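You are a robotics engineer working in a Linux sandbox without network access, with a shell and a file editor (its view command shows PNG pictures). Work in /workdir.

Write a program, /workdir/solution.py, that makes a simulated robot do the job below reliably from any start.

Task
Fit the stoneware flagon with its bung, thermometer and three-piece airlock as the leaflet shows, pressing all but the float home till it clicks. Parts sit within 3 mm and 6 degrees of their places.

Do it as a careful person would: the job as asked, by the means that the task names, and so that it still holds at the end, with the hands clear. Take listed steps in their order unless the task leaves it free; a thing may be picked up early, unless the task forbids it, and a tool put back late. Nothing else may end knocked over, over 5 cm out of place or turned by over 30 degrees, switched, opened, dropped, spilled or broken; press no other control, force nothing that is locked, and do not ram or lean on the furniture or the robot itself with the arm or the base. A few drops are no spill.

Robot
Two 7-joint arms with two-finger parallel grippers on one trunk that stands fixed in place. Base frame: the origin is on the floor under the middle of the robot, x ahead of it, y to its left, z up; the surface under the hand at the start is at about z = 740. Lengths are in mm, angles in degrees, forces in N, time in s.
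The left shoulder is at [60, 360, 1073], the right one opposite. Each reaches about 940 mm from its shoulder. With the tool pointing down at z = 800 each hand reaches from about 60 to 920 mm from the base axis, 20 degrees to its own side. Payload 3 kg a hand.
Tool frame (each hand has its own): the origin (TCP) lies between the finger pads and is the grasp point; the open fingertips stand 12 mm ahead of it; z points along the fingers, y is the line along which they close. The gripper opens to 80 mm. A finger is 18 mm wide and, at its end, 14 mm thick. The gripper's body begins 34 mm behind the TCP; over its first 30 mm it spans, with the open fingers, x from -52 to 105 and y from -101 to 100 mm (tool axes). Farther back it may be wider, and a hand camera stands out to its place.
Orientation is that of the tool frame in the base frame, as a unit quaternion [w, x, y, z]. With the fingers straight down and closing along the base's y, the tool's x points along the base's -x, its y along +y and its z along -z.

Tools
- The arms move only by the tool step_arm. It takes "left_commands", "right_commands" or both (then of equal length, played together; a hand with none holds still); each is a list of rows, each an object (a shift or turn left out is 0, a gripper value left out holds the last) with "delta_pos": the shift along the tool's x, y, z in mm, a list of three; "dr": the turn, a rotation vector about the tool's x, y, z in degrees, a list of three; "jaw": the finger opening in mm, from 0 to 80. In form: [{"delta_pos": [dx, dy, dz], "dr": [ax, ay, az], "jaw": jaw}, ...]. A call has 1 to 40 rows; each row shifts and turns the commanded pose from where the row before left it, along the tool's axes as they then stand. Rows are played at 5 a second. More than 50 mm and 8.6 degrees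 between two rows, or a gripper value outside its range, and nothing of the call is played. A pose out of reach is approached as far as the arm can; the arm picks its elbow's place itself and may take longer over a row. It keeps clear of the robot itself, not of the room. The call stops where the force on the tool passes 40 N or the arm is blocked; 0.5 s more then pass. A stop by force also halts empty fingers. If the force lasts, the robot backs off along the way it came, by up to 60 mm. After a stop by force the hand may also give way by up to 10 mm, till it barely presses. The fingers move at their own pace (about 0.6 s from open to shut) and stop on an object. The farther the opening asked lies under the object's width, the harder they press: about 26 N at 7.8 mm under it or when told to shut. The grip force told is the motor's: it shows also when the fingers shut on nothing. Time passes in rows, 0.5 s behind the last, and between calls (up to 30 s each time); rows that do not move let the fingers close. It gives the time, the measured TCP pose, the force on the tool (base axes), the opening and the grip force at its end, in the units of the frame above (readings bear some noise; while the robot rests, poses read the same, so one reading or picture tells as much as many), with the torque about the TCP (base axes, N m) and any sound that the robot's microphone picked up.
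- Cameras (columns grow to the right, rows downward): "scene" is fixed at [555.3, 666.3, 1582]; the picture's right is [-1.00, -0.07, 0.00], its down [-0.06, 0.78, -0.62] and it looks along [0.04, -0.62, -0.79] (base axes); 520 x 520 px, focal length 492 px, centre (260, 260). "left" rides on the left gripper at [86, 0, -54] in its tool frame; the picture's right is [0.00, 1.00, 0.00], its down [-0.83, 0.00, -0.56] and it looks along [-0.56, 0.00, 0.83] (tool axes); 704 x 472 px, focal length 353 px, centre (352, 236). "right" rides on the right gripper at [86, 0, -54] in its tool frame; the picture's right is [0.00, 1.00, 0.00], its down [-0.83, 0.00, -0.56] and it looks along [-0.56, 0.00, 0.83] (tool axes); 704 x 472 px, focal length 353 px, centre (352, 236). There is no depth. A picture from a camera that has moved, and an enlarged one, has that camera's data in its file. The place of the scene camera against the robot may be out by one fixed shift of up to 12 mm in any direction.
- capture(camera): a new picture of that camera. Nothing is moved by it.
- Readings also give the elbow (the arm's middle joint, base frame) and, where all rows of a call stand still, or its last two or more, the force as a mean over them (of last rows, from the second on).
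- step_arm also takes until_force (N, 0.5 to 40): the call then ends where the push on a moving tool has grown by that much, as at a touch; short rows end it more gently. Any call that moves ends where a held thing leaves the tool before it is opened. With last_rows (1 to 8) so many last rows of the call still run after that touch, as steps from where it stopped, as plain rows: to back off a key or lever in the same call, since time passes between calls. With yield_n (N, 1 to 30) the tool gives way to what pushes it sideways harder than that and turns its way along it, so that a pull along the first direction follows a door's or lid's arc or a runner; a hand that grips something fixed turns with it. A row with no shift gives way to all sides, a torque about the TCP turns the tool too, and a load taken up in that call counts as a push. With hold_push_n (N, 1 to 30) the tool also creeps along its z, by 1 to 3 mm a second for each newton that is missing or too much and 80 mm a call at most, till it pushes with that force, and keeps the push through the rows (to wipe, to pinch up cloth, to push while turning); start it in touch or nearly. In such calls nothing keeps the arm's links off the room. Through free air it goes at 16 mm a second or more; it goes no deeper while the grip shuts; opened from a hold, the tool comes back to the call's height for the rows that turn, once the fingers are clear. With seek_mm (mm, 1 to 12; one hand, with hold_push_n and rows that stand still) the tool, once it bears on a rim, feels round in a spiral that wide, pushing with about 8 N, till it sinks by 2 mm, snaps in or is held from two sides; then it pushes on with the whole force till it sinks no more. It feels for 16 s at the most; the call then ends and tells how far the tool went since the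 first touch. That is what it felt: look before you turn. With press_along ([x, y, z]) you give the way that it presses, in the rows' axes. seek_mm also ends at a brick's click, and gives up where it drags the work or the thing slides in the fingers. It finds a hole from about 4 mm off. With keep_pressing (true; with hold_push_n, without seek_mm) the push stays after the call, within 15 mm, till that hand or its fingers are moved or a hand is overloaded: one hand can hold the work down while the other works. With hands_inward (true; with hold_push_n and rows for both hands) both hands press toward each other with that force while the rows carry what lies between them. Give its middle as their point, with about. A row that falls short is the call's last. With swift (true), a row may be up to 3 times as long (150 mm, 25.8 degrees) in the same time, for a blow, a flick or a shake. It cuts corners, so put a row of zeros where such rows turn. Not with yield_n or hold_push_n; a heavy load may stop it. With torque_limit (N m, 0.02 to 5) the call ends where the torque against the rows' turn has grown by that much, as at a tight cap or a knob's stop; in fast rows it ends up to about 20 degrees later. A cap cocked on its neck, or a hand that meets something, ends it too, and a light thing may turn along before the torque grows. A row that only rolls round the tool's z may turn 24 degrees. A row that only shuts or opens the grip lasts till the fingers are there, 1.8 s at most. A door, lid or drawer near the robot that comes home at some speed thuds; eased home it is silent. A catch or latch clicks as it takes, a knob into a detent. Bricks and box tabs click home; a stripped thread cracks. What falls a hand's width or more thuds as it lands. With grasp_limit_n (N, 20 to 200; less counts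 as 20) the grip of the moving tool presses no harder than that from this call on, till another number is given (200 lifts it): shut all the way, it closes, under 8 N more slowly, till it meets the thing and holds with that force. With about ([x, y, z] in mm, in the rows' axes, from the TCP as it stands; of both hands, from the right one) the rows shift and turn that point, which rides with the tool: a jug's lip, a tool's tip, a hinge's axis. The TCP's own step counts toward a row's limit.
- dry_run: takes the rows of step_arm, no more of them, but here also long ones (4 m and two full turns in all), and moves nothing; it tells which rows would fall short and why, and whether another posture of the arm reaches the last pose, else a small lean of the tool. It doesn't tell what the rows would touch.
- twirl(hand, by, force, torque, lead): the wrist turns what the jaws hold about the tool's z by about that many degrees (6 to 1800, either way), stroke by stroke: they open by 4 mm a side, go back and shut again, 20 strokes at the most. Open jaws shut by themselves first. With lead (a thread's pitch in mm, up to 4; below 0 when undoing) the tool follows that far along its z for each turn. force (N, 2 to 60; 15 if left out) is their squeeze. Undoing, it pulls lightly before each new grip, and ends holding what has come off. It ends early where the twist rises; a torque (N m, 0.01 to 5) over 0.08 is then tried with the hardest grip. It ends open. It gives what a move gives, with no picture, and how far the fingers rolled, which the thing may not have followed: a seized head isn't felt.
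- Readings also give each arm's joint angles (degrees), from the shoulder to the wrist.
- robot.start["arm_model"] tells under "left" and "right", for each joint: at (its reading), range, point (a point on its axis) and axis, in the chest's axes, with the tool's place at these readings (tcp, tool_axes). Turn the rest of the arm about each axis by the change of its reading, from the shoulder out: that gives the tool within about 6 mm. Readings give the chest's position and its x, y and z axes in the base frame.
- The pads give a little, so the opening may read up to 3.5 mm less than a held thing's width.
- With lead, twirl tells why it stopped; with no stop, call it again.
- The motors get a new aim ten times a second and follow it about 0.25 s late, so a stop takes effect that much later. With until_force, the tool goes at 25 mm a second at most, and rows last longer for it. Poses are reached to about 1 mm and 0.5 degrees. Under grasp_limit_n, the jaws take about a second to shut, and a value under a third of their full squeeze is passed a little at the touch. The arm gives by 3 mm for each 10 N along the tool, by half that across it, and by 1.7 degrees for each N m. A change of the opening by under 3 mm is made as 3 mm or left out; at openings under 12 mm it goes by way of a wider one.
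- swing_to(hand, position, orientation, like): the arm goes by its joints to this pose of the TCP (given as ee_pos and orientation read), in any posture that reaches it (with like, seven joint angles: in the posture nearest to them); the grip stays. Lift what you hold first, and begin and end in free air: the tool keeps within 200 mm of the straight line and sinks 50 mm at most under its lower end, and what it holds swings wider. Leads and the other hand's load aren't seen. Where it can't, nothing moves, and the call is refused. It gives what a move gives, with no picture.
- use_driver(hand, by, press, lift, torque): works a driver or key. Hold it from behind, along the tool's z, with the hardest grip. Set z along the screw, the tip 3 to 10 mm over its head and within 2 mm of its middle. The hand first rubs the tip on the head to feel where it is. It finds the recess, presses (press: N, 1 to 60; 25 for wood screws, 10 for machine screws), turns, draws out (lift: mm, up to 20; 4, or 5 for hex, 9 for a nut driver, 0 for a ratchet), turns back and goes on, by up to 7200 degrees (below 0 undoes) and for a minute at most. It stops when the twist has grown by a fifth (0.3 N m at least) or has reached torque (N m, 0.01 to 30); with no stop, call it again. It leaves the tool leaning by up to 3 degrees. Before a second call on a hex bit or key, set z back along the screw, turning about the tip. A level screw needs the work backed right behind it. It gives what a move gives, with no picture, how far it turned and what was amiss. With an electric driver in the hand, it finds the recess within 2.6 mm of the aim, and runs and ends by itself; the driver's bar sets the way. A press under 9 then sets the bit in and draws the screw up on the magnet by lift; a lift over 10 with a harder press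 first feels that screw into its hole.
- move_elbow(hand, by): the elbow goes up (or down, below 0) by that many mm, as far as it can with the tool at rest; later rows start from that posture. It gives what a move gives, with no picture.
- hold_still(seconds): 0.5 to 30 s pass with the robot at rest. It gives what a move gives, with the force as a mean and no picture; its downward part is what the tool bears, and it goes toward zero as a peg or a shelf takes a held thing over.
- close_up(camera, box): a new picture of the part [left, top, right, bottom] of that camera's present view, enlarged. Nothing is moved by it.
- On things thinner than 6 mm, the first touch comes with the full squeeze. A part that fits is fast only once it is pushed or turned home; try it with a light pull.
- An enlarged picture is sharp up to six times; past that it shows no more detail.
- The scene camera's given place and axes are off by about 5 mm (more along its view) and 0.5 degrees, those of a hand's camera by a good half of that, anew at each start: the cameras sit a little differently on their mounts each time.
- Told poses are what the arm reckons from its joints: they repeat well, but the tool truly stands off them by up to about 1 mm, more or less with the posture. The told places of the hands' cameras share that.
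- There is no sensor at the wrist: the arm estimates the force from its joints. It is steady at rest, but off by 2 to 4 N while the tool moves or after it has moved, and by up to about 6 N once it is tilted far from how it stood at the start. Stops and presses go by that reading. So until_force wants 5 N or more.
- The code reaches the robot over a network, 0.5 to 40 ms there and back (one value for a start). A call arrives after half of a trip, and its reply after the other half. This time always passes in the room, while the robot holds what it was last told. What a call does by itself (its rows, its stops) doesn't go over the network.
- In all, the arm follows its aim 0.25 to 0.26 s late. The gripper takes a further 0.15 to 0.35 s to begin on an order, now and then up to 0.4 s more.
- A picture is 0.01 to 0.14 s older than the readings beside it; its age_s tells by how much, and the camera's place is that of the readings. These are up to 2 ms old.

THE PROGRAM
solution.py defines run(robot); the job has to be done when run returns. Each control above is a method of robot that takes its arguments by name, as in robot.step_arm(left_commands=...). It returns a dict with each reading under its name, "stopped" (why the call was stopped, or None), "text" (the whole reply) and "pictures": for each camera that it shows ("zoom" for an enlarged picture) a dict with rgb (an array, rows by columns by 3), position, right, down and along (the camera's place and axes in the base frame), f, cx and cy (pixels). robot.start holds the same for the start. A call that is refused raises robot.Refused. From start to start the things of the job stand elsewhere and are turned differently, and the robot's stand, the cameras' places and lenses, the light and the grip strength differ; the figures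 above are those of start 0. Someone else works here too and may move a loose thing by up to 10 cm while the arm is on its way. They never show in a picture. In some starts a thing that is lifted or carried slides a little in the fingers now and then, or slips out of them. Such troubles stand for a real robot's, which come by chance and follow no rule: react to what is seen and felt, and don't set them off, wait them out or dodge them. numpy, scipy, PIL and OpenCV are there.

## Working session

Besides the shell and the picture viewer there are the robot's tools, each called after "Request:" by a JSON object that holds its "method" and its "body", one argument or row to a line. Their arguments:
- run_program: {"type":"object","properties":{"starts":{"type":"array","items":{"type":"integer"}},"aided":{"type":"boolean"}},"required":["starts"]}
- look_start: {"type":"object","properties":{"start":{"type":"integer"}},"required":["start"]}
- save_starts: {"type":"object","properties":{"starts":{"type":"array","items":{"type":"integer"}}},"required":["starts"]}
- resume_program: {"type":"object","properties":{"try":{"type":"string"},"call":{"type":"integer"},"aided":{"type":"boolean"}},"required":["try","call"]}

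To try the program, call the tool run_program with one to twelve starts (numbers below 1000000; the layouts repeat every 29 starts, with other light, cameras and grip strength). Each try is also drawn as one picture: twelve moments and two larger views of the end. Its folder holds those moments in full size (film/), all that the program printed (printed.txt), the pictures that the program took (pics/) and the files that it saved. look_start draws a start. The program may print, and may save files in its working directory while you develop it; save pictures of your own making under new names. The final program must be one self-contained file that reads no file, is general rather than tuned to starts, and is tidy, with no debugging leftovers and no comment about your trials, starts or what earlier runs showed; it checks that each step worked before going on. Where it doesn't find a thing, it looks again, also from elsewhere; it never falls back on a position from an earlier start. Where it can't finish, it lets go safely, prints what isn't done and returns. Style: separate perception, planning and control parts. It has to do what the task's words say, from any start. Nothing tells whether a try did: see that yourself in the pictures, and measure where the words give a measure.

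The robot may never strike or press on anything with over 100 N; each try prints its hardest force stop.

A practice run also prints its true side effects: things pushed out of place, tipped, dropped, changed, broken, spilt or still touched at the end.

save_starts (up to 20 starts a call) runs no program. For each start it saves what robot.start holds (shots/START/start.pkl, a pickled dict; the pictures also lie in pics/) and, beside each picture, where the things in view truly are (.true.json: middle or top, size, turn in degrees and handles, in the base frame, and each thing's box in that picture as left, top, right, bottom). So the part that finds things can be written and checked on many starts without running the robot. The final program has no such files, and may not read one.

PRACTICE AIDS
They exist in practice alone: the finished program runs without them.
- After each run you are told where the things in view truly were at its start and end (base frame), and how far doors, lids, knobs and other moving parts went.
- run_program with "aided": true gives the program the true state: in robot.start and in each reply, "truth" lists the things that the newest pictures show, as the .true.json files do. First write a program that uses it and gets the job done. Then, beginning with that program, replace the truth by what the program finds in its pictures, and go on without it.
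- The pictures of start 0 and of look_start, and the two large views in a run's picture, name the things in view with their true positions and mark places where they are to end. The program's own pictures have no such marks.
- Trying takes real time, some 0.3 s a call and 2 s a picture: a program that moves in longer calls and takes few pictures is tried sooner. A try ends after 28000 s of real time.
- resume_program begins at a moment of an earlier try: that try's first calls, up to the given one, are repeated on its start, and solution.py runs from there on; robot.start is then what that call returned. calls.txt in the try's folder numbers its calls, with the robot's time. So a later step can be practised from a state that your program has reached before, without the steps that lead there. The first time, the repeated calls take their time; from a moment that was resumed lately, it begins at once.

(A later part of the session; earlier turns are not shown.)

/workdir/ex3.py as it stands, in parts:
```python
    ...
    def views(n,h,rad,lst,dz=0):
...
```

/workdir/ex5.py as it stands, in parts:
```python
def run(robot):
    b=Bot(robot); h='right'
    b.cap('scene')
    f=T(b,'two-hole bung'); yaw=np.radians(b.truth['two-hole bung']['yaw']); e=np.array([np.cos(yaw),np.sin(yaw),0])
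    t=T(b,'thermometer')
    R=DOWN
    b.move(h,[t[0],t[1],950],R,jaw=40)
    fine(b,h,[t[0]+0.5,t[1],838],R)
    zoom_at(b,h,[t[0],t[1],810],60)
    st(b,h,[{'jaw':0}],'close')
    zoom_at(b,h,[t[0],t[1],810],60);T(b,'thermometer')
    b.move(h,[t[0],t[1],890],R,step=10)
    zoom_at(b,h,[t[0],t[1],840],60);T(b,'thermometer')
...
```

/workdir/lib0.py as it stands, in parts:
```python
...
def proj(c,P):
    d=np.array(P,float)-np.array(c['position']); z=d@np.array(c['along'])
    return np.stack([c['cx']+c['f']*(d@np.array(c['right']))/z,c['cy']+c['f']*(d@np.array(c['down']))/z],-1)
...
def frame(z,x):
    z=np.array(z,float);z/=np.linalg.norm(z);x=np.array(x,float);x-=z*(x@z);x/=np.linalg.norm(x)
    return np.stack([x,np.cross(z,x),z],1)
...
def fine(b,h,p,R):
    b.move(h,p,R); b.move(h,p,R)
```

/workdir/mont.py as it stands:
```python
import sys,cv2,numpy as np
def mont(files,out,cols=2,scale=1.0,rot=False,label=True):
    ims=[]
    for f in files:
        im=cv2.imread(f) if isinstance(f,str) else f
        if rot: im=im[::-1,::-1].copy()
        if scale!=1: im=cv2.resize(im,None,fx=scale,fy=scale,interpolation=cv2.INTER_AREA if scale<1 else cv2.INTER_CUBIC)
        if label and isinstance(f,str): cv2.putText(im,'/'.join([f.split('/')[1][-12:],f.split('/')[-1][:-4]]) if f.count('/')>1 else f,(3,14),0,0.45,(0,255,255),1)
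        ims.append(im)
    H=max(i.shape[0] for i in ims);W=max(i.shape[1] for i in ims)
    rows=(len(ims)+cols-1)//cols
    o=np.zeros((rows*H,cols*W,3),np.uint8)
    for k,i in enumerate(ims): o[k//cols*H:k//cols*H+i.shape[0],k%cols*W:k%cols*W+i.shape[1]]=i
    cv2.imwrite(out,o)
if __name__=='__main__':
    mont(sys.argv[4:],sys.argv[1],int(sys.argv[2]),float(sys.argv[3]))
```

```bash
cd /workdir; cat > t5.py <<'EOF'
from lib0 import *
from mont import *
d=pickle.load(open('runs/012_start0/hand.pkl','rb'))
def plane(c,p,R,ax,ar,zr,s,off=0,step=20):
    A,Z=np.meshgrid(np.arange(ar[0],ar[1],1/s),np.arange(zr[0],zr[1],1/s))
    P=p+A[...,None]*R[:,ax]+Z[...,None]*R[:,2]+off*R[:,1-ax]
    uv=proj(c,P).astype('f4')-0.5
    im=cv2.remap(c['rgb'][:,:,::-1],uv[...,0],uv[...,1],cv2.INTER_CUBIC)
    for a in range(ar[0]//step*step,ar[1],step):
        x=int((a-ar[0])*s); cv2.line(im,(x,0),(x,im.shape[0]),(0,150,150)); cv2.putText(im,str(a),(x-8,12),0,0.35,(0,255,255))
    for z in range(zr[0]//step*step,zr[1],step):
        y=int((z-zr[0])*s); cv2.line(im,(0,y),(im.shape[1],y),(0,150,150)); cv2.putText(im,str(z),(0,y-2),0,0.35,(0,255,255))
    return im
a=[plane(d[0][1],*d[0][0],0,(-150,150),(-300,30),2.2),plane(d[1][1],*d[1][0],1,(-150,150),(-300,30),2.2),plane(d[2][1],*d[2][0],1,(-150,150),(-300,30),2.2)]
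mont(a,'v/a.png',3)
mont([x[2]['rgb'][:,:,::-1].copy() for x in d[3:]],'v/b.png',3,0.9)
EOF
python3 t5.py
```

```text
(no output)
```

View /workdir/v/a.png

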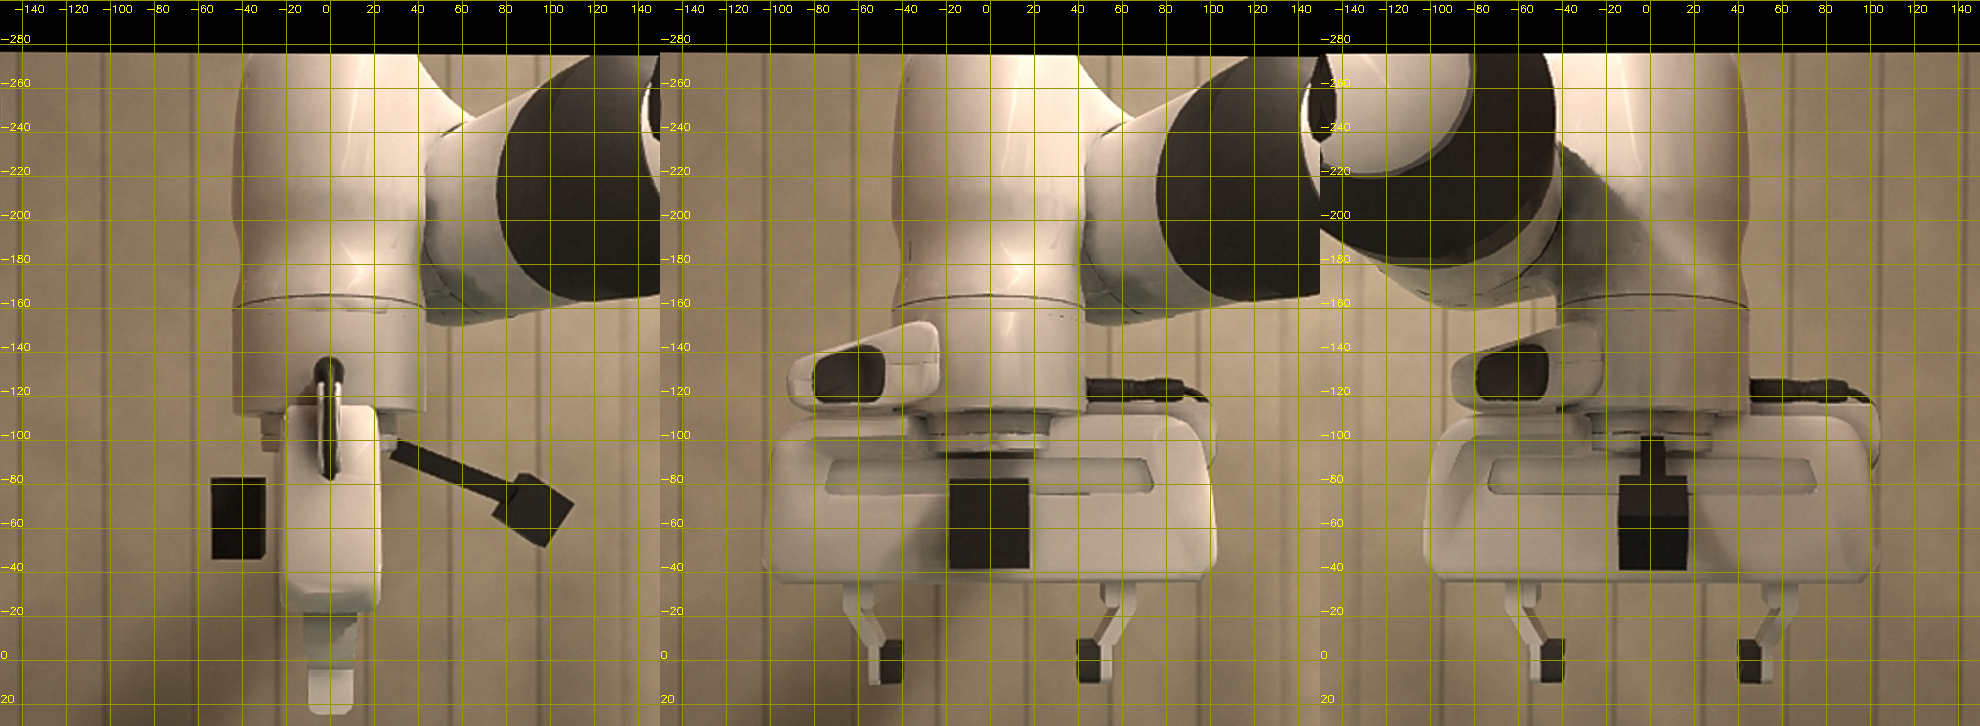

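View /workdir/v/b.png

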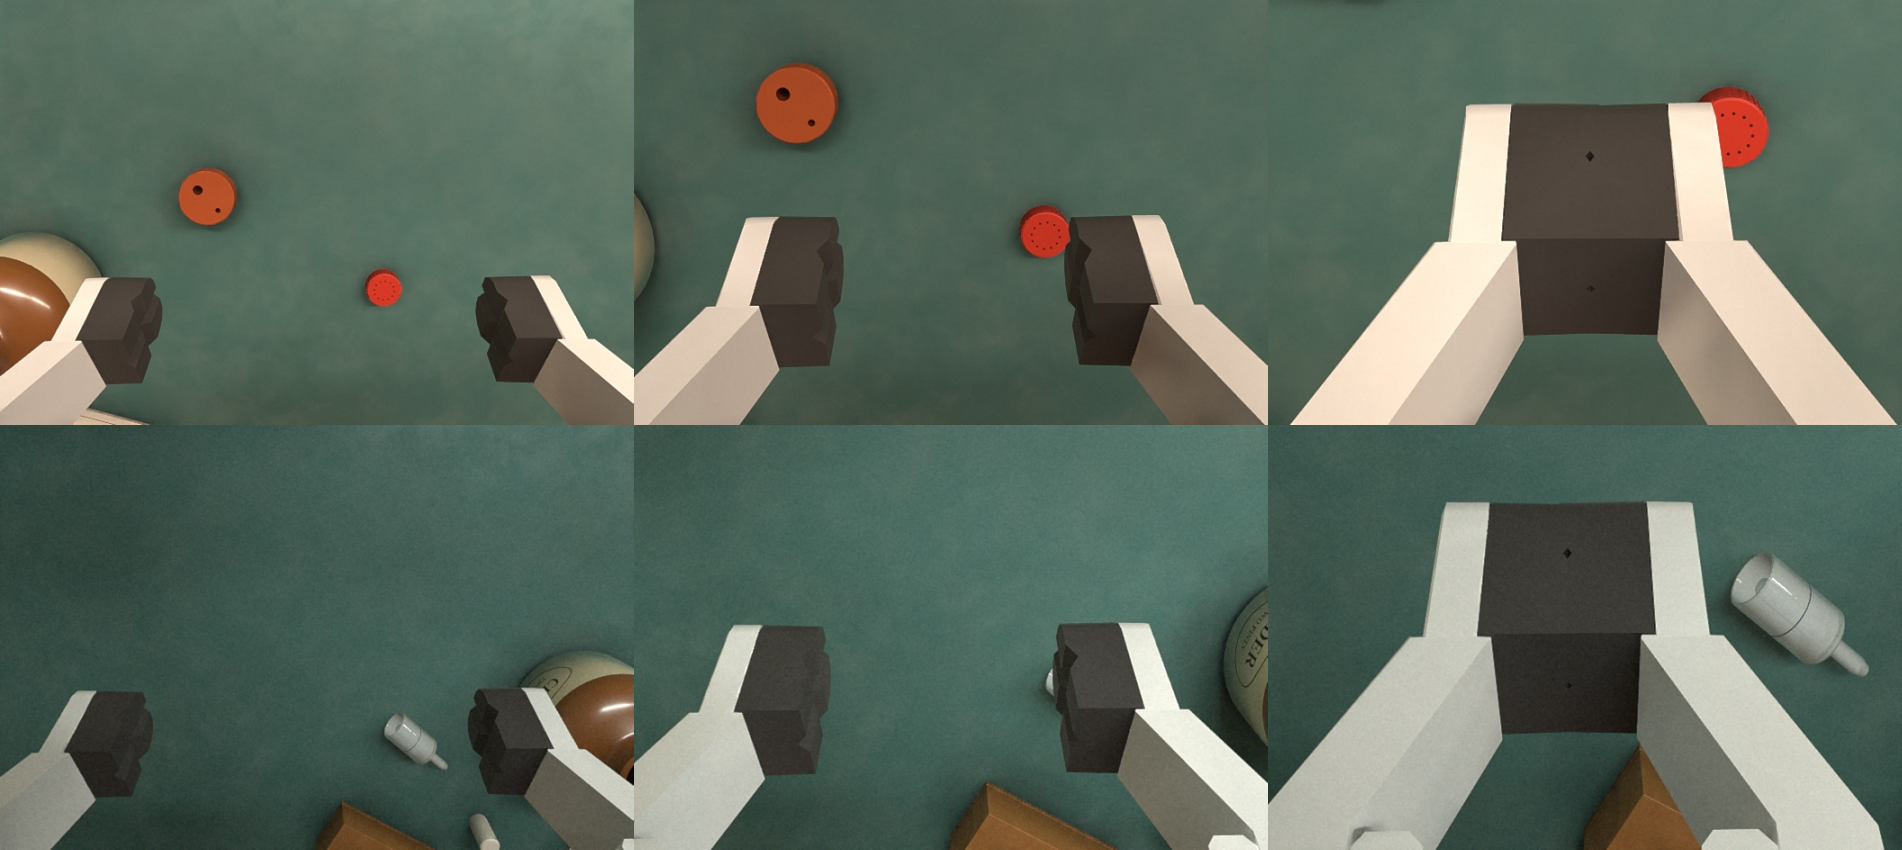

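```bash
mkdir -p /workdir/src; cd /workdir/src; cat > 10_head.py <<'EOF'
"""Fit a stoneware flagon with its bung, thermometer and three-piece airlock.

The file has four parts: the shapes of the things, perception (finding those shapes in the
hand cameras' pictures), planning (reach, clearance and the choice of grasps) and control.
Lengths are in mm, angles in degrees, forces in N.  A pose is a 4 x 4 matrix; a part's own z
runs along its axis, from the end that goes in first.
"""
from collections import namedtuple
from dataclasses import dataclass

import cv2
import numpy as np
from scipy.spatial.transform import Rotation

X, Y, Z = np.eye(3)
TABLE_Z = 740.0
HANDS = ("left", "right")


def unit(v):
    v = np.asarray(v, float)
    return v / np.maximum(np.linalg.norm(v, axis=-1, keepdims=True), 1e-9)


def make_pose(position=(0, 0, 0), rotation=np.eye(3)):
    pose = np.eye(4)
    pose[:3, :3], pose[:3, 3] = rotation, position
    return pose


def turn(axis, degrees):
    return Rotation.from_rotvec(np.asarray(axis, float) * degrees, degrees=True).as_matrix()


def turn_between(first, second):
    """Rotation vector, in the base frame, that takes one pose's axes to the other's."""
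    return Rotation.from_matrix(second[:3, :3] @ first[:3, :3].T).as_rotvec(degrees=True)


def axes_along(z, x_hint=None):
    """Right-handed axes with this z, and x as near to the hint as can be."""
    z = unit(z)
    if x_hint is None:
        x_hint = X if abs(z[0]) < 0.9 else Y
    x = unit(x_hint - z * (z @ x_hint))
    return np.stack([x, np.cross(z, x), z], axis=1)


def heading(degrees):
    return turn(Z, degrees)[:, 0]


def angle(a, b):
    return float(np.degrees(np.arccos(np.clip(unit(a) @ unit(b), -1, 1))))


def carry(pose, points):
    return np.asarray(points, float) @ pose[:3, :3].T + pose[:3, 3]


def into(pose, points):
    return (np.asarray(points, float) - pose[:3, 3]) @ pose[:3, :3]


def shifted(pose, shift):
    return make_pose(pose[:3, 3] + shift, pose[:3, :3])


def inverse(pose):
    return np.linalg.inv(pose)


EOF
cat > 20_shapes.py <<'EOF'
# ======================================================================================
# Shapes
# ======================================================================================

# Colour ranges: log brightness, log red/green and log blue/green, with the table as reference.
COLOURS = {
    "table": ((3.3, 5.3), (-0.47, -0.25), (-0.19, -0.04)),
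    "white": ((4.0, 6.5), (-0.17, 0.10), (-0.24, 0.04)),
    "clear": ((4.0, 6.5), (-0.20, 0.16), (-0.24, 0.04)),
    "cream": ((3.9, 5.8), (-0.14, 0.10), (-0.40, -0.18)),
    "glaze": ((3.0, 5.3), (0.16, 0.50), (-0.80, -0.25)),
    "wood": ((3.2, 5.3), (0.18, 0.46), (-0.75, -0.42)),
    "rubber": ((2.8, 5.2), (0.56, 0.92), (-0.80, -0.38)),
    "red": ((2.3, 4.9), (0.92, 1.60), (-0.48, -0.05)),
    "blue": ((3.0, 5.4), (-0.90, -0.36), (0.20, 0.75)),
    "pad": ((2.6, 4.45), (-0.12, 0.16), (-0.22, 0.02)),
    "ink": ((2.0, 4.7), (-0.60, 0.10), (-0.05, 0.70)),
    "steel": ((2.0, 6.5), (-0.60, 0.90), (-0.80, 0.40)),
}
COLOUR_NAMES = list(COLOURS)
COLOUR_RANGES = np.array([COLOURS[name] for name in COLOUR_NAMES], np.float32)

# Points on visible edges, the edge's way there, the side that is not of the colour, and the colour.
Edges = namedtuple("Edges", "points tangents outward colours")


def edge_run(points, tangents, outward, colour):
    points = np.asarray(points, float).reshape(-1, 3)
    return Edges(points, np.broadcast_to(tangents, points.shape), np.broadcast_to(outward, points.shape),
                 np.full(len(points), COLOUR_NAMES.index(colour)))


def straight_run(start, end, outward, colour, spacing):
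    start, end = np.asarray(start, float), np.asarray(end, float)
    count = max(1, round(np.linalg.norm(end - start) / spacing))
    along = (np.arange(count)[:, None] + 0.5) / count
    return edge_run(start + along * (end - start), unit(end - start), outward, colour)


def joined(runs):
    return Edges(*(np.concatenate(column) for column in zip(*runs)))


def picked(edges, keep):
    return Edges(*(column[keep] for column in edges))


def circle(radius, spacing):
    """Radial and tangential unit vectors all round a circle."""
    count = max(12, round(2 * np.pi * radius / spacing))
    phi = 2 * np.pi * np.arange(count) / count
    radial = np.stack([np.cos(phi), np.sin(phi), 0 * phi], axis=1)
    return radial, np.cross(Z, radial)


class Lathe:
    """A solid of revolution.

    profile: (radius, height, colour of the stretch that starts there), from bottom to top.
    holes: (x, y, radius) of round openings in the top face.
    """

    def __init__(self, profile, holes=(), spin_period=0.0):
        self.outline = np.array([corner[:2] for corner in profile], float)
        self.colours = [corner[2] for corner in profile[:-1]]
        self.holes, self.spin_period = holes, spin_period
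        self.ways = unit(np.diff(self.outline, axis=0))
        self.normals = np.stack([self.ways[:, 1], -self.ways[:, 0]], axis=1)
        self.radius, self.length = self.outline.max(axis=0)
        self.centre = Z * self.length / 2

    def radius_at(self, heights):
        rising = self.outline[:, 1] + 1e-6 * np.arange(len(self.outline))
        return np.interp(heights, rising, self.outline[:, 0], left=-1.0, right=-1.0)

    def contains(self, points, margin=0.0):
        height = points[..., 2]
        within = (height > -margin) & (height < self.length + margin)
        radius = self.radius_at(np.clip(height, 0.01, self.length - 0.01))
        return within & (np.hypot(points[..., 0], points[..., 1]) < radius + margin)

    def distance(self, points):
        """Distance of the points from the surface, below zero inside."""
        flat = np.stack([np.hypot(points[..., 0], points[..., 1]), points[..., 2]], axis=-1)[..., None, :]
        start, span = self.outline[:-1], np.diff(self.outline, axis=0)
        along = np.clip(((flat - start) * span).sum(-1) / (span ** 2).sum(-1), 0, 1)
        gap = np.linalg.norm(flat - start - along[..., None] * span, axis=-1).min(-1)
        return np.where(self.contains(points), -gap, gap)

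    def edges(self, eye, spacing, with_holes=True):
        runs = self._flanks(eye, spacing) + self._rims(eye, spacing)
        if with_holes:
            runs += self.hole_edges(eye, spacing)
        return joined(runs)

    def hole_edges(self, eye, spacing):
        runs = []
        for x, y, radius in self.holes if eye[2] > self.length else ():
            radial, tangent = circle(radius, spacing)
            runs.append(edge_run([x, y, self.length] + radius * radial, tangent, -radial, self.colours[-1]))
        return runs

    def _flanks(self, eye, spacing):
        """The lines along which the view grazes each conical stretch."""
        runs, reach, bearing = [], np.hypot(eye[0], eye[1]), np.arctan2(eye[1], eye[0])
        for (r0, z0), (r1, z1), (nr, nz), colour in zip(self.outline, self.outline[1:], self.normals, self.colours):
            if abs(nr) * reach <= abs(r0 * nr + (z0 - eye[2]) * nz) or np.hypot(r1 - r0, z1 - z0) < spacing / 2:
                continue
            offset = np.arccos((r0 * nr + (z0 - eye[2]) * nz) / (nr * reach))
            for phi in (bearing - offset, bearing + offset):
                radial = np.array([np.cos(phi), np.sin(phi), 0.0])
                runs.append(straight_run(r0 * radial + z0 * Z, r1 * radial + z1 * Z, nr * radial + nz * Z,
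                                         colour, spacing))
        return runs

    def _rims(self, eye, spacing):
        """The arcs where two stretches meet at the outline or change colour."""
        runs = []
        for k in range(1, len(self.outline) - 1):
            radius, height = self.outline[k]
            radial, tangent = circle(radius, spacing)
            points = radius * radial + height * Z
            below, above = (n[0] * radial + n[1] * Z for n in self.normals[k - 1:k + 1])
            faces = [((eye - points) * normal).sum(1) > 0 for normal in (below, above)]
            if self.ways[k - 1, 0] * self.ways[k, 1] > self.ways[k - 1, 1] * self.ways[k, 0]:
                for keep, colour in ((faces[0] & ~faces[1], self.colours[k - 1]),
                                     (faces[1] & ~faces[0], self.colours[k])):
                    runs.append(edge_run(points[keep], tangent[keep], unit(below + above)[keep], colour))
            if self.colours[k - 1] != self.colours[k]:
                keep = faces[0] & faces[1]
                upward = self.ways[k, 0] * radial[keep] + self.ways[k, 1] * Z
                marked_below = COLOUR_NAMES.index(self.colours[k - 1]) > COLOUR_NAMES.index(self.colours[k])
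                runs.append(edge_run(points[keep], tangent[keep], upward if marked_below else -upward,
                                     self.colours[k - 1] if marked_below else self.colours[k]))
        return runs


class Prism:
    """A convex polygon in y and z (corners anticlockwise), drawn out to both sides along x."""

    holes = ()

    def __init__(self, corners, half_width, colour, seen_face=None):
        self.corners, self.half_width = np.array(corners, float), half_width
        self.colour, self.seen_face = colour, seen_face
        ways = unit(np.roll(self.corners, -1, axis=0) - self.corners)
        self.normals = np.vstack([np.stack([0 * ways[:, 0], ways[:, 1], -ways[:, 0]], axis=1), X, -X])
        self.levels = np.append((self.normals[:-2, 1:] * self.corners).sum(1), [half_width, half_width])
        self.centre = np.append(0.0, self.corners.mean(axis=0))
        self.radius = float(np.hypot(half_width, np.abs(self.corners[:, 0]).max()))
        self.length = float(self.corners[:, 1].max())

    def contains(self, points, margin=0.0):
        return (points @ self.normals.T - self.levels).max(-1) < margin

    def distance(self, points):
        heights = points @ self.normals.T - self.levels
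        across, along = heights[..., :-2].max(-1), heights[..., -2:].max(-1)
        return np.where((across > 0) & (along > 0), np.hypot(across, along), np.maximum(across, along))

    def edges(self, eye, spacing, with_holes=True):
        count, runs = len(self.corners), []
        facing = self.normals @ eye > self.levels
        if self.seen_face is not None:
            facing &= np.arange(count + 2) == self.seen_face
        for k, corner in enumerate(self.corners):
            following = self.corners[(k + 1) % count]
            ridges = [((k - 1) % count, k, [-self.half_width, *corner], [self.half_width, *corner]),
                      (k, count, [self.half_width, *corner], [self.half_width, *following]),
                      (k, count + 1, [-self.half_width, *corner], [-self.half_width, *following])]
            for one, other, start, end in ridges:
                if facing[one] != facing[other]:
                    shown = one if facing[one] else other
                    outward = np.cross(np.subtract(end, start), self.normals[shown])
                    outward *= np.sign(outward @ self.normals[one + other - shown])
                    runs.append(straight_run(start, end, unit(outward), self.colour, spacing))
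        return joined(runs or [edge_run([], X, X, self.colour)])


BIG_HOLE, SMALL_HOLE = -12.0, 17.5      # along the bung's x
SHAPES = {
    "flagon": Lathe([(0, 0, "cream"), (70, 0, "cream"), (74, 4, "cream"), (74, 62, "glaze"), (73.5, 70, "glaze"),
                     (68, 82, "glaze"), (52, 95, "glaze"), (31, 103, "glaze"), (30, 116, "glaze"),
                     (28, 118, "glaze"), (0, 118, None)], holes=[(0, 0, 24.5)]),
    "bung": Lathe([(0, 0, "rubber"), (21.5, 0, "rubber"), (23.8, 5, "rubber"), (23.8, 16, "rubber"),
                   (28.5, 16, "rubber"), (28.5, 28.8, "rubber"), (27.3, 30, "rubber"), (0, 30, None)],
                  holes=[(BIG_HOLE, 0, 5.1), (SMALL_HOLE, 0, 2.7)], spin_period=360.0),
    "thermometer": Lathe([(0, 0, "steel"), (0.6, 0, "steel"), (2.1, 4, "steel"), (2.1, 66, "blue"), (6, 66, "blue"),
                          (6, 72, "white"), (6, 105, "blue"), (6, 111, "blue"), (4.5, 113, "blue"), (0, 113, None)]),
    "cup": Lathe([(0, 0, "clear"), (3.4, 0, "clear"), (4.75, 5, "clear"), (4.75, 28, "clear"), (14, 28, "clear"),
                  (16, 30, "clear"), (16, 53.1, "ink"), (16, 53.9, "clear"), (16, 78, "clear"), (0, 78, None)]),
    "float": Lathe([(0, 0, "white"), (10.5, 0, "white"), (10.5, 36.5, "white"), (9, 38, "white"), (0, 38, None)]),
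    "cap": Lathe([(0, 0, "red"), (18.7, 0, "red"), (18.7, 12, "red"), (17.5, 13, "red"), (0, 13, None)],
                 holes=[(11 * np.cos(phi), 11 * np.sin(phi), 1.0) for phi in 2 * np.pi * np.arange(11) / 11],
                 spin_period=360 / 11),
    "block": Prism([(-30, 0), (30, 0), (30, 36), (-30, 36)], 65.0, "wood"),
    "leaflet": Prism([(-96, 0), (96, 0), (45, 265)], 210.0, "white", seen_face=2),
}
PARTS = ("bung", "thermometer", "cup", "float", "cap")


EOF
cat > 30_vision.py <<'EOF'
# ======================================================================================
# Perception
# ======================================================================================

TABLE_RGB = np.array([62, 92, 82], np.float32)
COLOUR_SLACK = np.array([0.3, 0.07, 0.07], np.float32)


def colour_features(rgb):
    logs = np.log(rgb + 6)
    return np.stack([logs[..., 1], logs[..., 0] - logs[..., 1], logs[..., 2] - logs[..., 1]], axis=-1)


def likeness(features, ranges):
    """1 within a colour's ranges, falling to 0 outside them."""
    beyond = np.maximum(ranges[..., 0] - features, features - ranges[..., 1])
    return np.exp(-((np.maximum(beyond, 0) / COLOUR_SLACK) ** 2).sum(-1))


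def contrast(first, second):
    """How clearly two colours differ, from 0 to 1; a change of light counts less than one of hue."""
    gap = np.linalg.norm((first - second) * np.array([0.55, 1, 1], np.float32), axis=-1)
    return np.clip((gap - 0.03) / 0.15, 0, 1)


def table_gains(rgb):
    """Channel gains that bring the table, the commonest colour in view, to its reference."""
    pixels = cv2.resize(rgb, None, fx=0.125, fy=0.125, interpolation=cv2.INTER_AREA).reshape(-1, 3).astype(np.float32)
    green = pixels[pixels[:, 1] > 1.12 * pixels[:, 0]]
    return TABLE_RGB / np.median(green if len(green) > 50 else pixels, axis=0)


class View:
    """A picture, the pose of its camera, and what of the robot stands in its way."""

    def __init__(self, picture, pose, gains, screens=()):
        self.rgb = picture["rgb"].astype(np.float32) * gains
        self.pose, self.eye, self.screens = pose, pose[:3, 3], list(screens)
        self.focal = picture["f"]
        self.centre = np.array([picture["cx"], picture["cy"]]) - 0.5
        self.size = np.array(self.rgb.shape[1::-1])
        self._blurred = {}

    def project(self, points):
        local = into(self.pose, points)
        return self.centre + self.focal * local[..., :2] / np.maximum(local[..., 2:], 1.0)

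    def pixels_per_mm(self, point):
        return self.focal / max(into(self.pose, point)[2], 1.0)

    def in_frame(self, pixels, border=2):
        return ((pixels > border) & (pixels < self.size - 1 - border)).all(-1)

    def on_level(self, pixels, height):
        """Where the rays through these pixels meet a level plane; NaN where they do not."""
        flat = (np.asarray(pixels, float) - self.centre) / self.focal
        rays = np.concatenate([flat, np.ones_like(flat[..., :1])], axis=-1) @ self.pose[:3, :3].T
        return self.eye + rays * (height - self.eye[2]) / np.where(rays[..., 2:] < -0.05, rays[..., 2:], np.nan)

    def blurred(self, sigma):
        sigma = 0.7 * 1.5 ** round(np.log(max(sigma, 0.7) / 0.7) / np.log(1.5))
        if sigma not in self._blurred:
            self._blurred[sigma] = cv2.GaussianBlur(self.rgb, (0, 0), sigma)
        return self._blurred[sigma]

    def colours_at(self, pixels, sigma):
        flat = pixels.reshape(-1, 2).astype(np.float32)
        padded = np.zeros((-(-len(flat) // 1024) * 1024, 2), np.float32)
        padded[:len(flat)] = flat
        found = cv2.remap(self.blurred(sigma), padded.reshape(-1, 1024, 2), None, cv2.INTER_LINEAR,
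                          borderMode=cv2.BORDER_REPLICATE)
        return found.reshape(-1, 3)[:len(flat)].reshape(*pixels.shape[:-1], 3)

    def colour_map(self, colour):
        return likeness(colour_features(self.blurred(1.0)), COLOUR_RANGES[COLOUR_NAMES.index(colour)])


def hidden(eye, points, solids, margin=0.5):
    """Which of the points lie behind one of the solids, given as (shape, pose), from the eye."""
    blocked = np.zeros(len(points), bool)
    length = np.linalg.norm(eye - points, axis=1, keepdims=True)
    ways = (eye - points) / length
    for shape, pose in solids:
        size = np.hypot(shape.radius, shape.length / 2) + margin
        middle = carry(pose, shape.centre) - points
        nearest = (middle * ways).sum(1, keepdims=True)
        near = ~blocked & ((middle ** 2).sum(1) - nearest[:, 0] ** 2 < size ** 2)
        if near.any():
            steps = np.clip(nearest[near] + size * np.linspace(-1, 1, 41), 1.5 + 2 * abs(margin), length[near])
            probes = points[near, None] + steps[..., None] * ways[near, None]
            blocked[near] = shape.contains(into(pose, probes), margin).any(1)
    return blocked


def seen_edges(view, shape, pose, spacing, others=(), with_holes=True):
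    """The shape's edges that the view should show, in the base frame."""
    local = shape.edges(into(pose, view.eye), spacing, with_holes)
    edges = Edges(carry(pose, local.points), local.tangents @ pose[:3, :3].T, local.outward @ pose[:3, :3].T,
                  local.colours)
    edges = picked(edges, ~hidden(view.eye, edges.points, [(shape, pose)], margin=-0.25))
    return picked(edges, ~hidden(view.eye, edges.points, others))


def picture_normals(view, edges):
    """The edges' pixels, and unit vectors across them that point outward."""
    pixels = view.project(edges.points)
    along = view.project(edges.points + 0.01 * edges.tangents) - pixels
    normals = unit(np.stack([along[:, 1], -along[:, 0]], axis=1))
    outward = view.project(edges.points + 0.01 * edges.outward) - pixels
    return pixels, normals * np.where((normals * outward).sum(1, keepdims=True) < 0, -1, 1)


def edge_evidence(inner, outer, colours):
    """How much two colours look like the inside and the outside of an edge."""
    ranges = COLOUR_RANGES[colours]
    own = likeness(inner, ranges)
    return own * contrast(inner, outer) * (1 - 0.5 * likeness(outer, ranges))


def match_scores(view, shape, pose, shifts, grain, others=()):
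    """How well the picture bears out the shape at the pose, moved by each of the shifts (0 to 1)."""
    spacing = max(grain, (shape.radius + shape.length / 3) / 9)
    edges = seen_edges(view, shape, pose, spacing, others, with_holes=False)
    edges = picked(edges, ~np.isin(edges.colours, [COLOUR_NAMES.index("ink"), COLOUR_NAMES.index("steel")]))
    if len(edges.points) < 6:
        return np.zeros(len(shifts))
    across = max(1.5, grain * view.pixels_per_mm(carry(pose, shape.centre)))
    normals = picture_normals(view, edges)[1]
    pixels = view.project(edges.points + shifts[:, None])
    inner, outer = (colour_features(view.colours_at(pixels + side * across * normals, across / 2))
                    for side in (-1, 1))
    shown = view.in_frame(pixels)
    evidence = (edge_evidence(inner, outer, edges.colours) * shown).sum(1)
    return evidence / np.maximum(shown.sum(1), 0.6 * shown.shape[1])


def locate_edges(view, edges, reach):
    """Search the picture across each edge, up to reach pixels: offsets found and their evidence."""
    pixels, normals = picture_normals(view, edges)
    step = max(0.6, reach / 10)
    offsets = step * np.arange(-14, 15)
    sideways = normals[:, None, ::-1] * [1, -1] * 1.5 * step
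    line = pixels[:, None] + offsets[:, None] * normals[:, None]
    rgb = np.mean([view.colours_at(line + k * sideways, step) for k in (-1, 0, 1)], axis=0)
    features = colour_features(rgb)
    slope = np.linalg.norm(rgb[:, 2:] - rgb[:, :-2], axis=-1)
    before, here, after = slope[:, 2:-4], slope[:, 3:-3], slope[:, 4:-2]
    evidence = edge_evidence(features[:, :-8], features[:, 8:], edges.colours[:, None])
    evidence = evidence * ((here >= before) & (here > after)) * view.in_frame(line[:, 4:-4], 3 * step)
    merit = evidence * np.sqrt(here / (here.max(1, keepdims=True) + 1e-6)) * np.exp(-(offsets[4:-4] / reach) ** 2)
    best = (np.arange(len(pixels)), merit.argmax(1))
    curvature = np.minimum(before[best] - 2 * here[best] + after[best], -1e-6)
    found = offsets[4:-4][best[1]] + step * np.clip(0.5 * (before[best] - after[best]) / curvature, -0.5, 0.5)
    return pixels, normals, found, evidence[best]


def nudged(pose, pivot, change):
    """The pose shifted by change[:3] and turned about the pivot by the rotation vector change[3:]."""
    rotation = turn(change[3:], 1.0)
    return make_pose(pivot + rotation @ (pose[:3, 3] - pivot) + change[:3], rotation @ pose[:3, :3])


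def fit_pose(views, edges_of, guess, pivot, doubt, reaches, axes=np.eye(3)):
    """Move a pose till its edges lie on those in the pictures.

    edges_of(view, pose) gives the edges; doubt is how far the guess may be out along and about
    the axes; reaches are the search widths in mm, coarse to fine.  Gives the pose and the share
    of the edges that were found where they belong.
    """
    basis = np.kron(np.eye(2), axes)
    firmness = basis @ np.diag(1 / np.square(doubt)) @ basis.T
    pose, change, share = guess, np.zeros(6), 0.0
    for reach in reaches:
        slopes, gaps, weights, limits = [], [], [], []
        for view in views:
            edges = edges_of(view, pose)
            edges = picked(edges, view.in_frame(view.project(edges.points), 4))
            if len(edges.points) == 0:
                continue
            scale = view.pixels_per_mm(pivot + change[:3])
            pixels, normals, found, evidence = locate_edges(view, edges, max(3.0, reach * scale))
            moves = [np.broadcast_to(way, edges.points.shape) for way in np.eye(3)]
            moves += [np.radians(np.cross(way, edges.points - pivot - change[:3])) for way in np.eye(3)]
            slopes.append(np.stack([((view.project(edges.points + 0.01 * move) - pixels) * normals).sum(1)
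                                    for move in moves], axis=1) / (0.01 * scale))
            gaps.append(found / scale)
            weights.append(evidence)
            limits.append(np.full(len(found), max(0.3, 1.2 / scale)))
        if sum(map(len, gaps)) < 12:
            return pose, 0.0
        slopes, gaps, weights, limits = map(np.concatenate, (slopes, gaps, weights, limits))
        step = np.zeros(6)
        for width in np.geomspace(reach, max(reach / 5, 0.1), 5):
            trust = weights / (1 + ((gaps - slopes @ step) / width) ** 2) ** 2 / max(reach / 3, 0.3) ** 2
            step = np.linalg.solve(slopes.T @ (slopes * trust[:, None]) + firmness,
                                   slopes.T @ (trust * gaps) - firmness @ change)
        change += step
        pose = nudged(guess, pivot, change)
        share = float(np.mean((weights > 0.15) & (np.abs(gaps - slopes @ step) < limits)))
    return pose, share


def best_spin(view, shape, pose, others):
    """The pose turned about the shape's axis so that its holes lie on the dark spots."""
    spins = np.arange(0, shape.spin_period, min(3.0, shape.spin_period / 16))
    holes = np.array([[x, y, shape.length] for x, y, _ in shape.holes])
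    poses = [pose @ make_pose(rotation=turn(Z, spin)) for spin in spins]
    spots = np.array([carry(candidate, holes) for candidate in poses])
    sigma = 0.6 * min(hole[2] for hole in shape.holes) * view.pixels_per_mm(spots[0, 0])
    redness = np.log(view.colours_at(view.project(spots), sigma)[..., 0] + 6)
    redness[hidden(view.eye, spots.reshape(-1, 3), others).reshape(redness.shape)] = np.median(redness)
    return poses[int(redness.sum(1).argmin())]


def fit_shape(view, shape, guess, doubt, others=(), reach=4.0, axes=np.eye(3)):
    """Fit a shape to one picture: by its outline first, then with its holes."""
    others = list(others) + view.screens
    spacing = max((shape.radius + shape.length / 3) / 35, 2.5 / view.pixels_per_mm(carry(guess, shape.centre)))

    def fit(pose, reaches, with_holes):
        return fit_pose([view], lambda v, p: seen_edges(v, shape, p, spacing, others, with_holes), pose,
                        carry(pose, shape.centre), doubt, reaches, axes)

    pose = fit(guess, np.geomspace(reach, 1.0, 4), False)[0]
    if getattr(shape, "spin_period", 0) and into(pose, view.eye)[2] > shape.length:
        pose = best_spin(view, shape, pose, others)
    return fit(pose, (1.5, 0.8, 0.5, 0.5), True)


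EOF
cd ..; cat > dev.py <<'EOF'
import glob,pickle,json,time
def build(upto=99):
    return ''.join(open(f).read() for f in sorted(glob.glob('/workdir/src/*.py')) if int(f.split('/')[-1][:2])<=upto)
exec(compile(build(89),'built','exec'))
from mont import mont
np.set_printoptions(precision=2,suppress=True,linewidth=160)
def told(pic): return make_pose(pic['position'],np.stack([pic['right'],pic['down'],pic['along']],1))
def draw(view,items,spacing=0.7,others=()):
    im=np.clip(view.rgb[:,:,::-1],0,255).astype('u1').copy()
    for shape,pose in items:
        e=seen_edges(view,shape,pose,max(spacing,3/view.pixels_per_mm(carry(pose,shape.centre))),list(others)+view.screens)
        for u,v in view.project(e.points):
            if abs(u)<5000 and abs(v)<5000: cv2.circle(im,(int(u*16),int(v*16)),10,(0,255,255),-1,cv2.LINE_AA,4)
    return im
NAMES={'stoneware flagon':'flagon','airlock float':'float','two-hole bung':'bung','thermometer':'thermometer','airlock cup':'cup','airlock cap':'cap','oak block':'block','leaflet':'leaflet'}
def true_pose(t):
    n=NAMES[t['name']]; sh=SHAPES[n]; c=np.array(t['centre'],float)
    R=turn(Z,t['yaw'])
    if t['tilt']>45: R=R@turn(X,-90)
    return make_pose(c-R@Z*sh.length/2,R)
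EOF
cat > t6.py <<'EOF'
from dev import *
d=pickle.load(open('runs/004_start0/views.pkl','rb'))
s=pickle.load(open('shots/0/start.pkl','rb'))
G={h:table_gains(s['pictures'][h]['rgb']) for h in HANDS}
tr={t['name']:t for t in json.load(open('shots/0/pics/000_scene.true.json'))['things']}
ims=[]
for n,h,_,pic in d:
    v=View(pic,told(pic),G[h]); sh=SHAPES[NAMES[n]]; g=true_pose(tr[n]); t0=time.time()
    p,q=fit_shape(v,sh,g,(5,5,5,3,3,5))
    print(n,h,round(q,2),carry(p,sh.centre)-carry(g,sh.centre),turn_between(g,p),round(time.time()-t0,2))
    ims.append(draw(v,[(sh,p)]))
mont([ims[i] for i in (0,3,5,9,11,13,14,15,16,20,21,23)],'v/a.png',3,0.95)
EOF
python3 t6.py
```

```text
airlock cup right 0.95 [ 0.23 -1.08 -1.97] [ 0.24 -0.2   0.08] 0.14
airlock cup right 0.95 [ 1.    1.53 -1.26] [ 0.33 -0.28 -0.1 ] 0.12
airlock cup right 0.94 [ 0.75 -1.36 -1.34] [-0.07  0.06  0.12] 0.1
airlock cup right 0.86 [ 2.26  1.93 -1.14] [ 0.01 -0.01  0.01] 0.09
thermometer right 0.59 [-0.93 -0.57  2.67] [ 2.06 -2.28 -0.01] 0.09
thermometer right 0.52 [1.3  0.79 0.45] [ 3.06 -1.44  0.01] 0.08
thermometer right 0.49 [ 1.6  -1.57 -0.42] [2.11 0.02 0.04] 0.08
thermometer right 0.53 [-0.43 -0.52  3.26] [ 2.09 -1.24 -0.  ] 0.1
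airlock float right 0.99 [ 0.58 -0.87 -0.78] [-0.08 -0.81  0.  ] 0.09
airlock float right 1.0 [ 1.5   0.1  -0.11] [ 0.28 -1.44  0.  ] 0.08
airlock float right 1.0 [1.06 1.32 0.11] [ 1.  -0.7  0. ] 0.08
stoneware flagon left 0.34 [-0.88  0.87  3.04] [ 0.38 -0.8   0.01] 0.09
stoneware flagon left 0.35 [0.27 1.29 2.42] [-0.57  0.24 -0.01] 0.07
stoneware flagon left 0.56 [ 3.25 -3.5  -3.54] [-0.66 -0.42  0.  ] 0.07
stoneware flagon left 0.34 [-1.47  1.43  6.21] [ 0.55  4.04 -0.09] 0.09
stoneware flagon left 0.59 [ 4.05 -1.99  3.4 ] [1.47 1.73 0.03] 0.09
two-hole bung left 0.79 [4.08 0.76 0.34] [ 0.02 -0.38  0.56] 0.12
two-hole bung left 0.81 [ 0.72 -3.57 -0.07] [-0.28  0.15  0.38] 0.13
two-hole bung left 0.75 [-0.52  4.    0.42] [ 0.52 -0.11  0.29] 0.13
two-hole bung left 0.95 [ 3.36  0.37 -1.73] [-0.03 -0.18  0.55] 0.11
two-hole bung left 0.8 [3.46 0.67 2.08] [-0.15 -0.27  0.4 ] 0.13
airlock cap left 0.56 [2.88 0.65 0.76] [-0.06  0.    3.  ] 0.11
airlock cap left 0.55 [-0.03 -3.44 -0.31] [-1.55 -2.29 25.71] 0.11
airlock cap left 0.54 [-0.03  1.08  2.62] [ 0.07  0.63 30.81] 0.11
```

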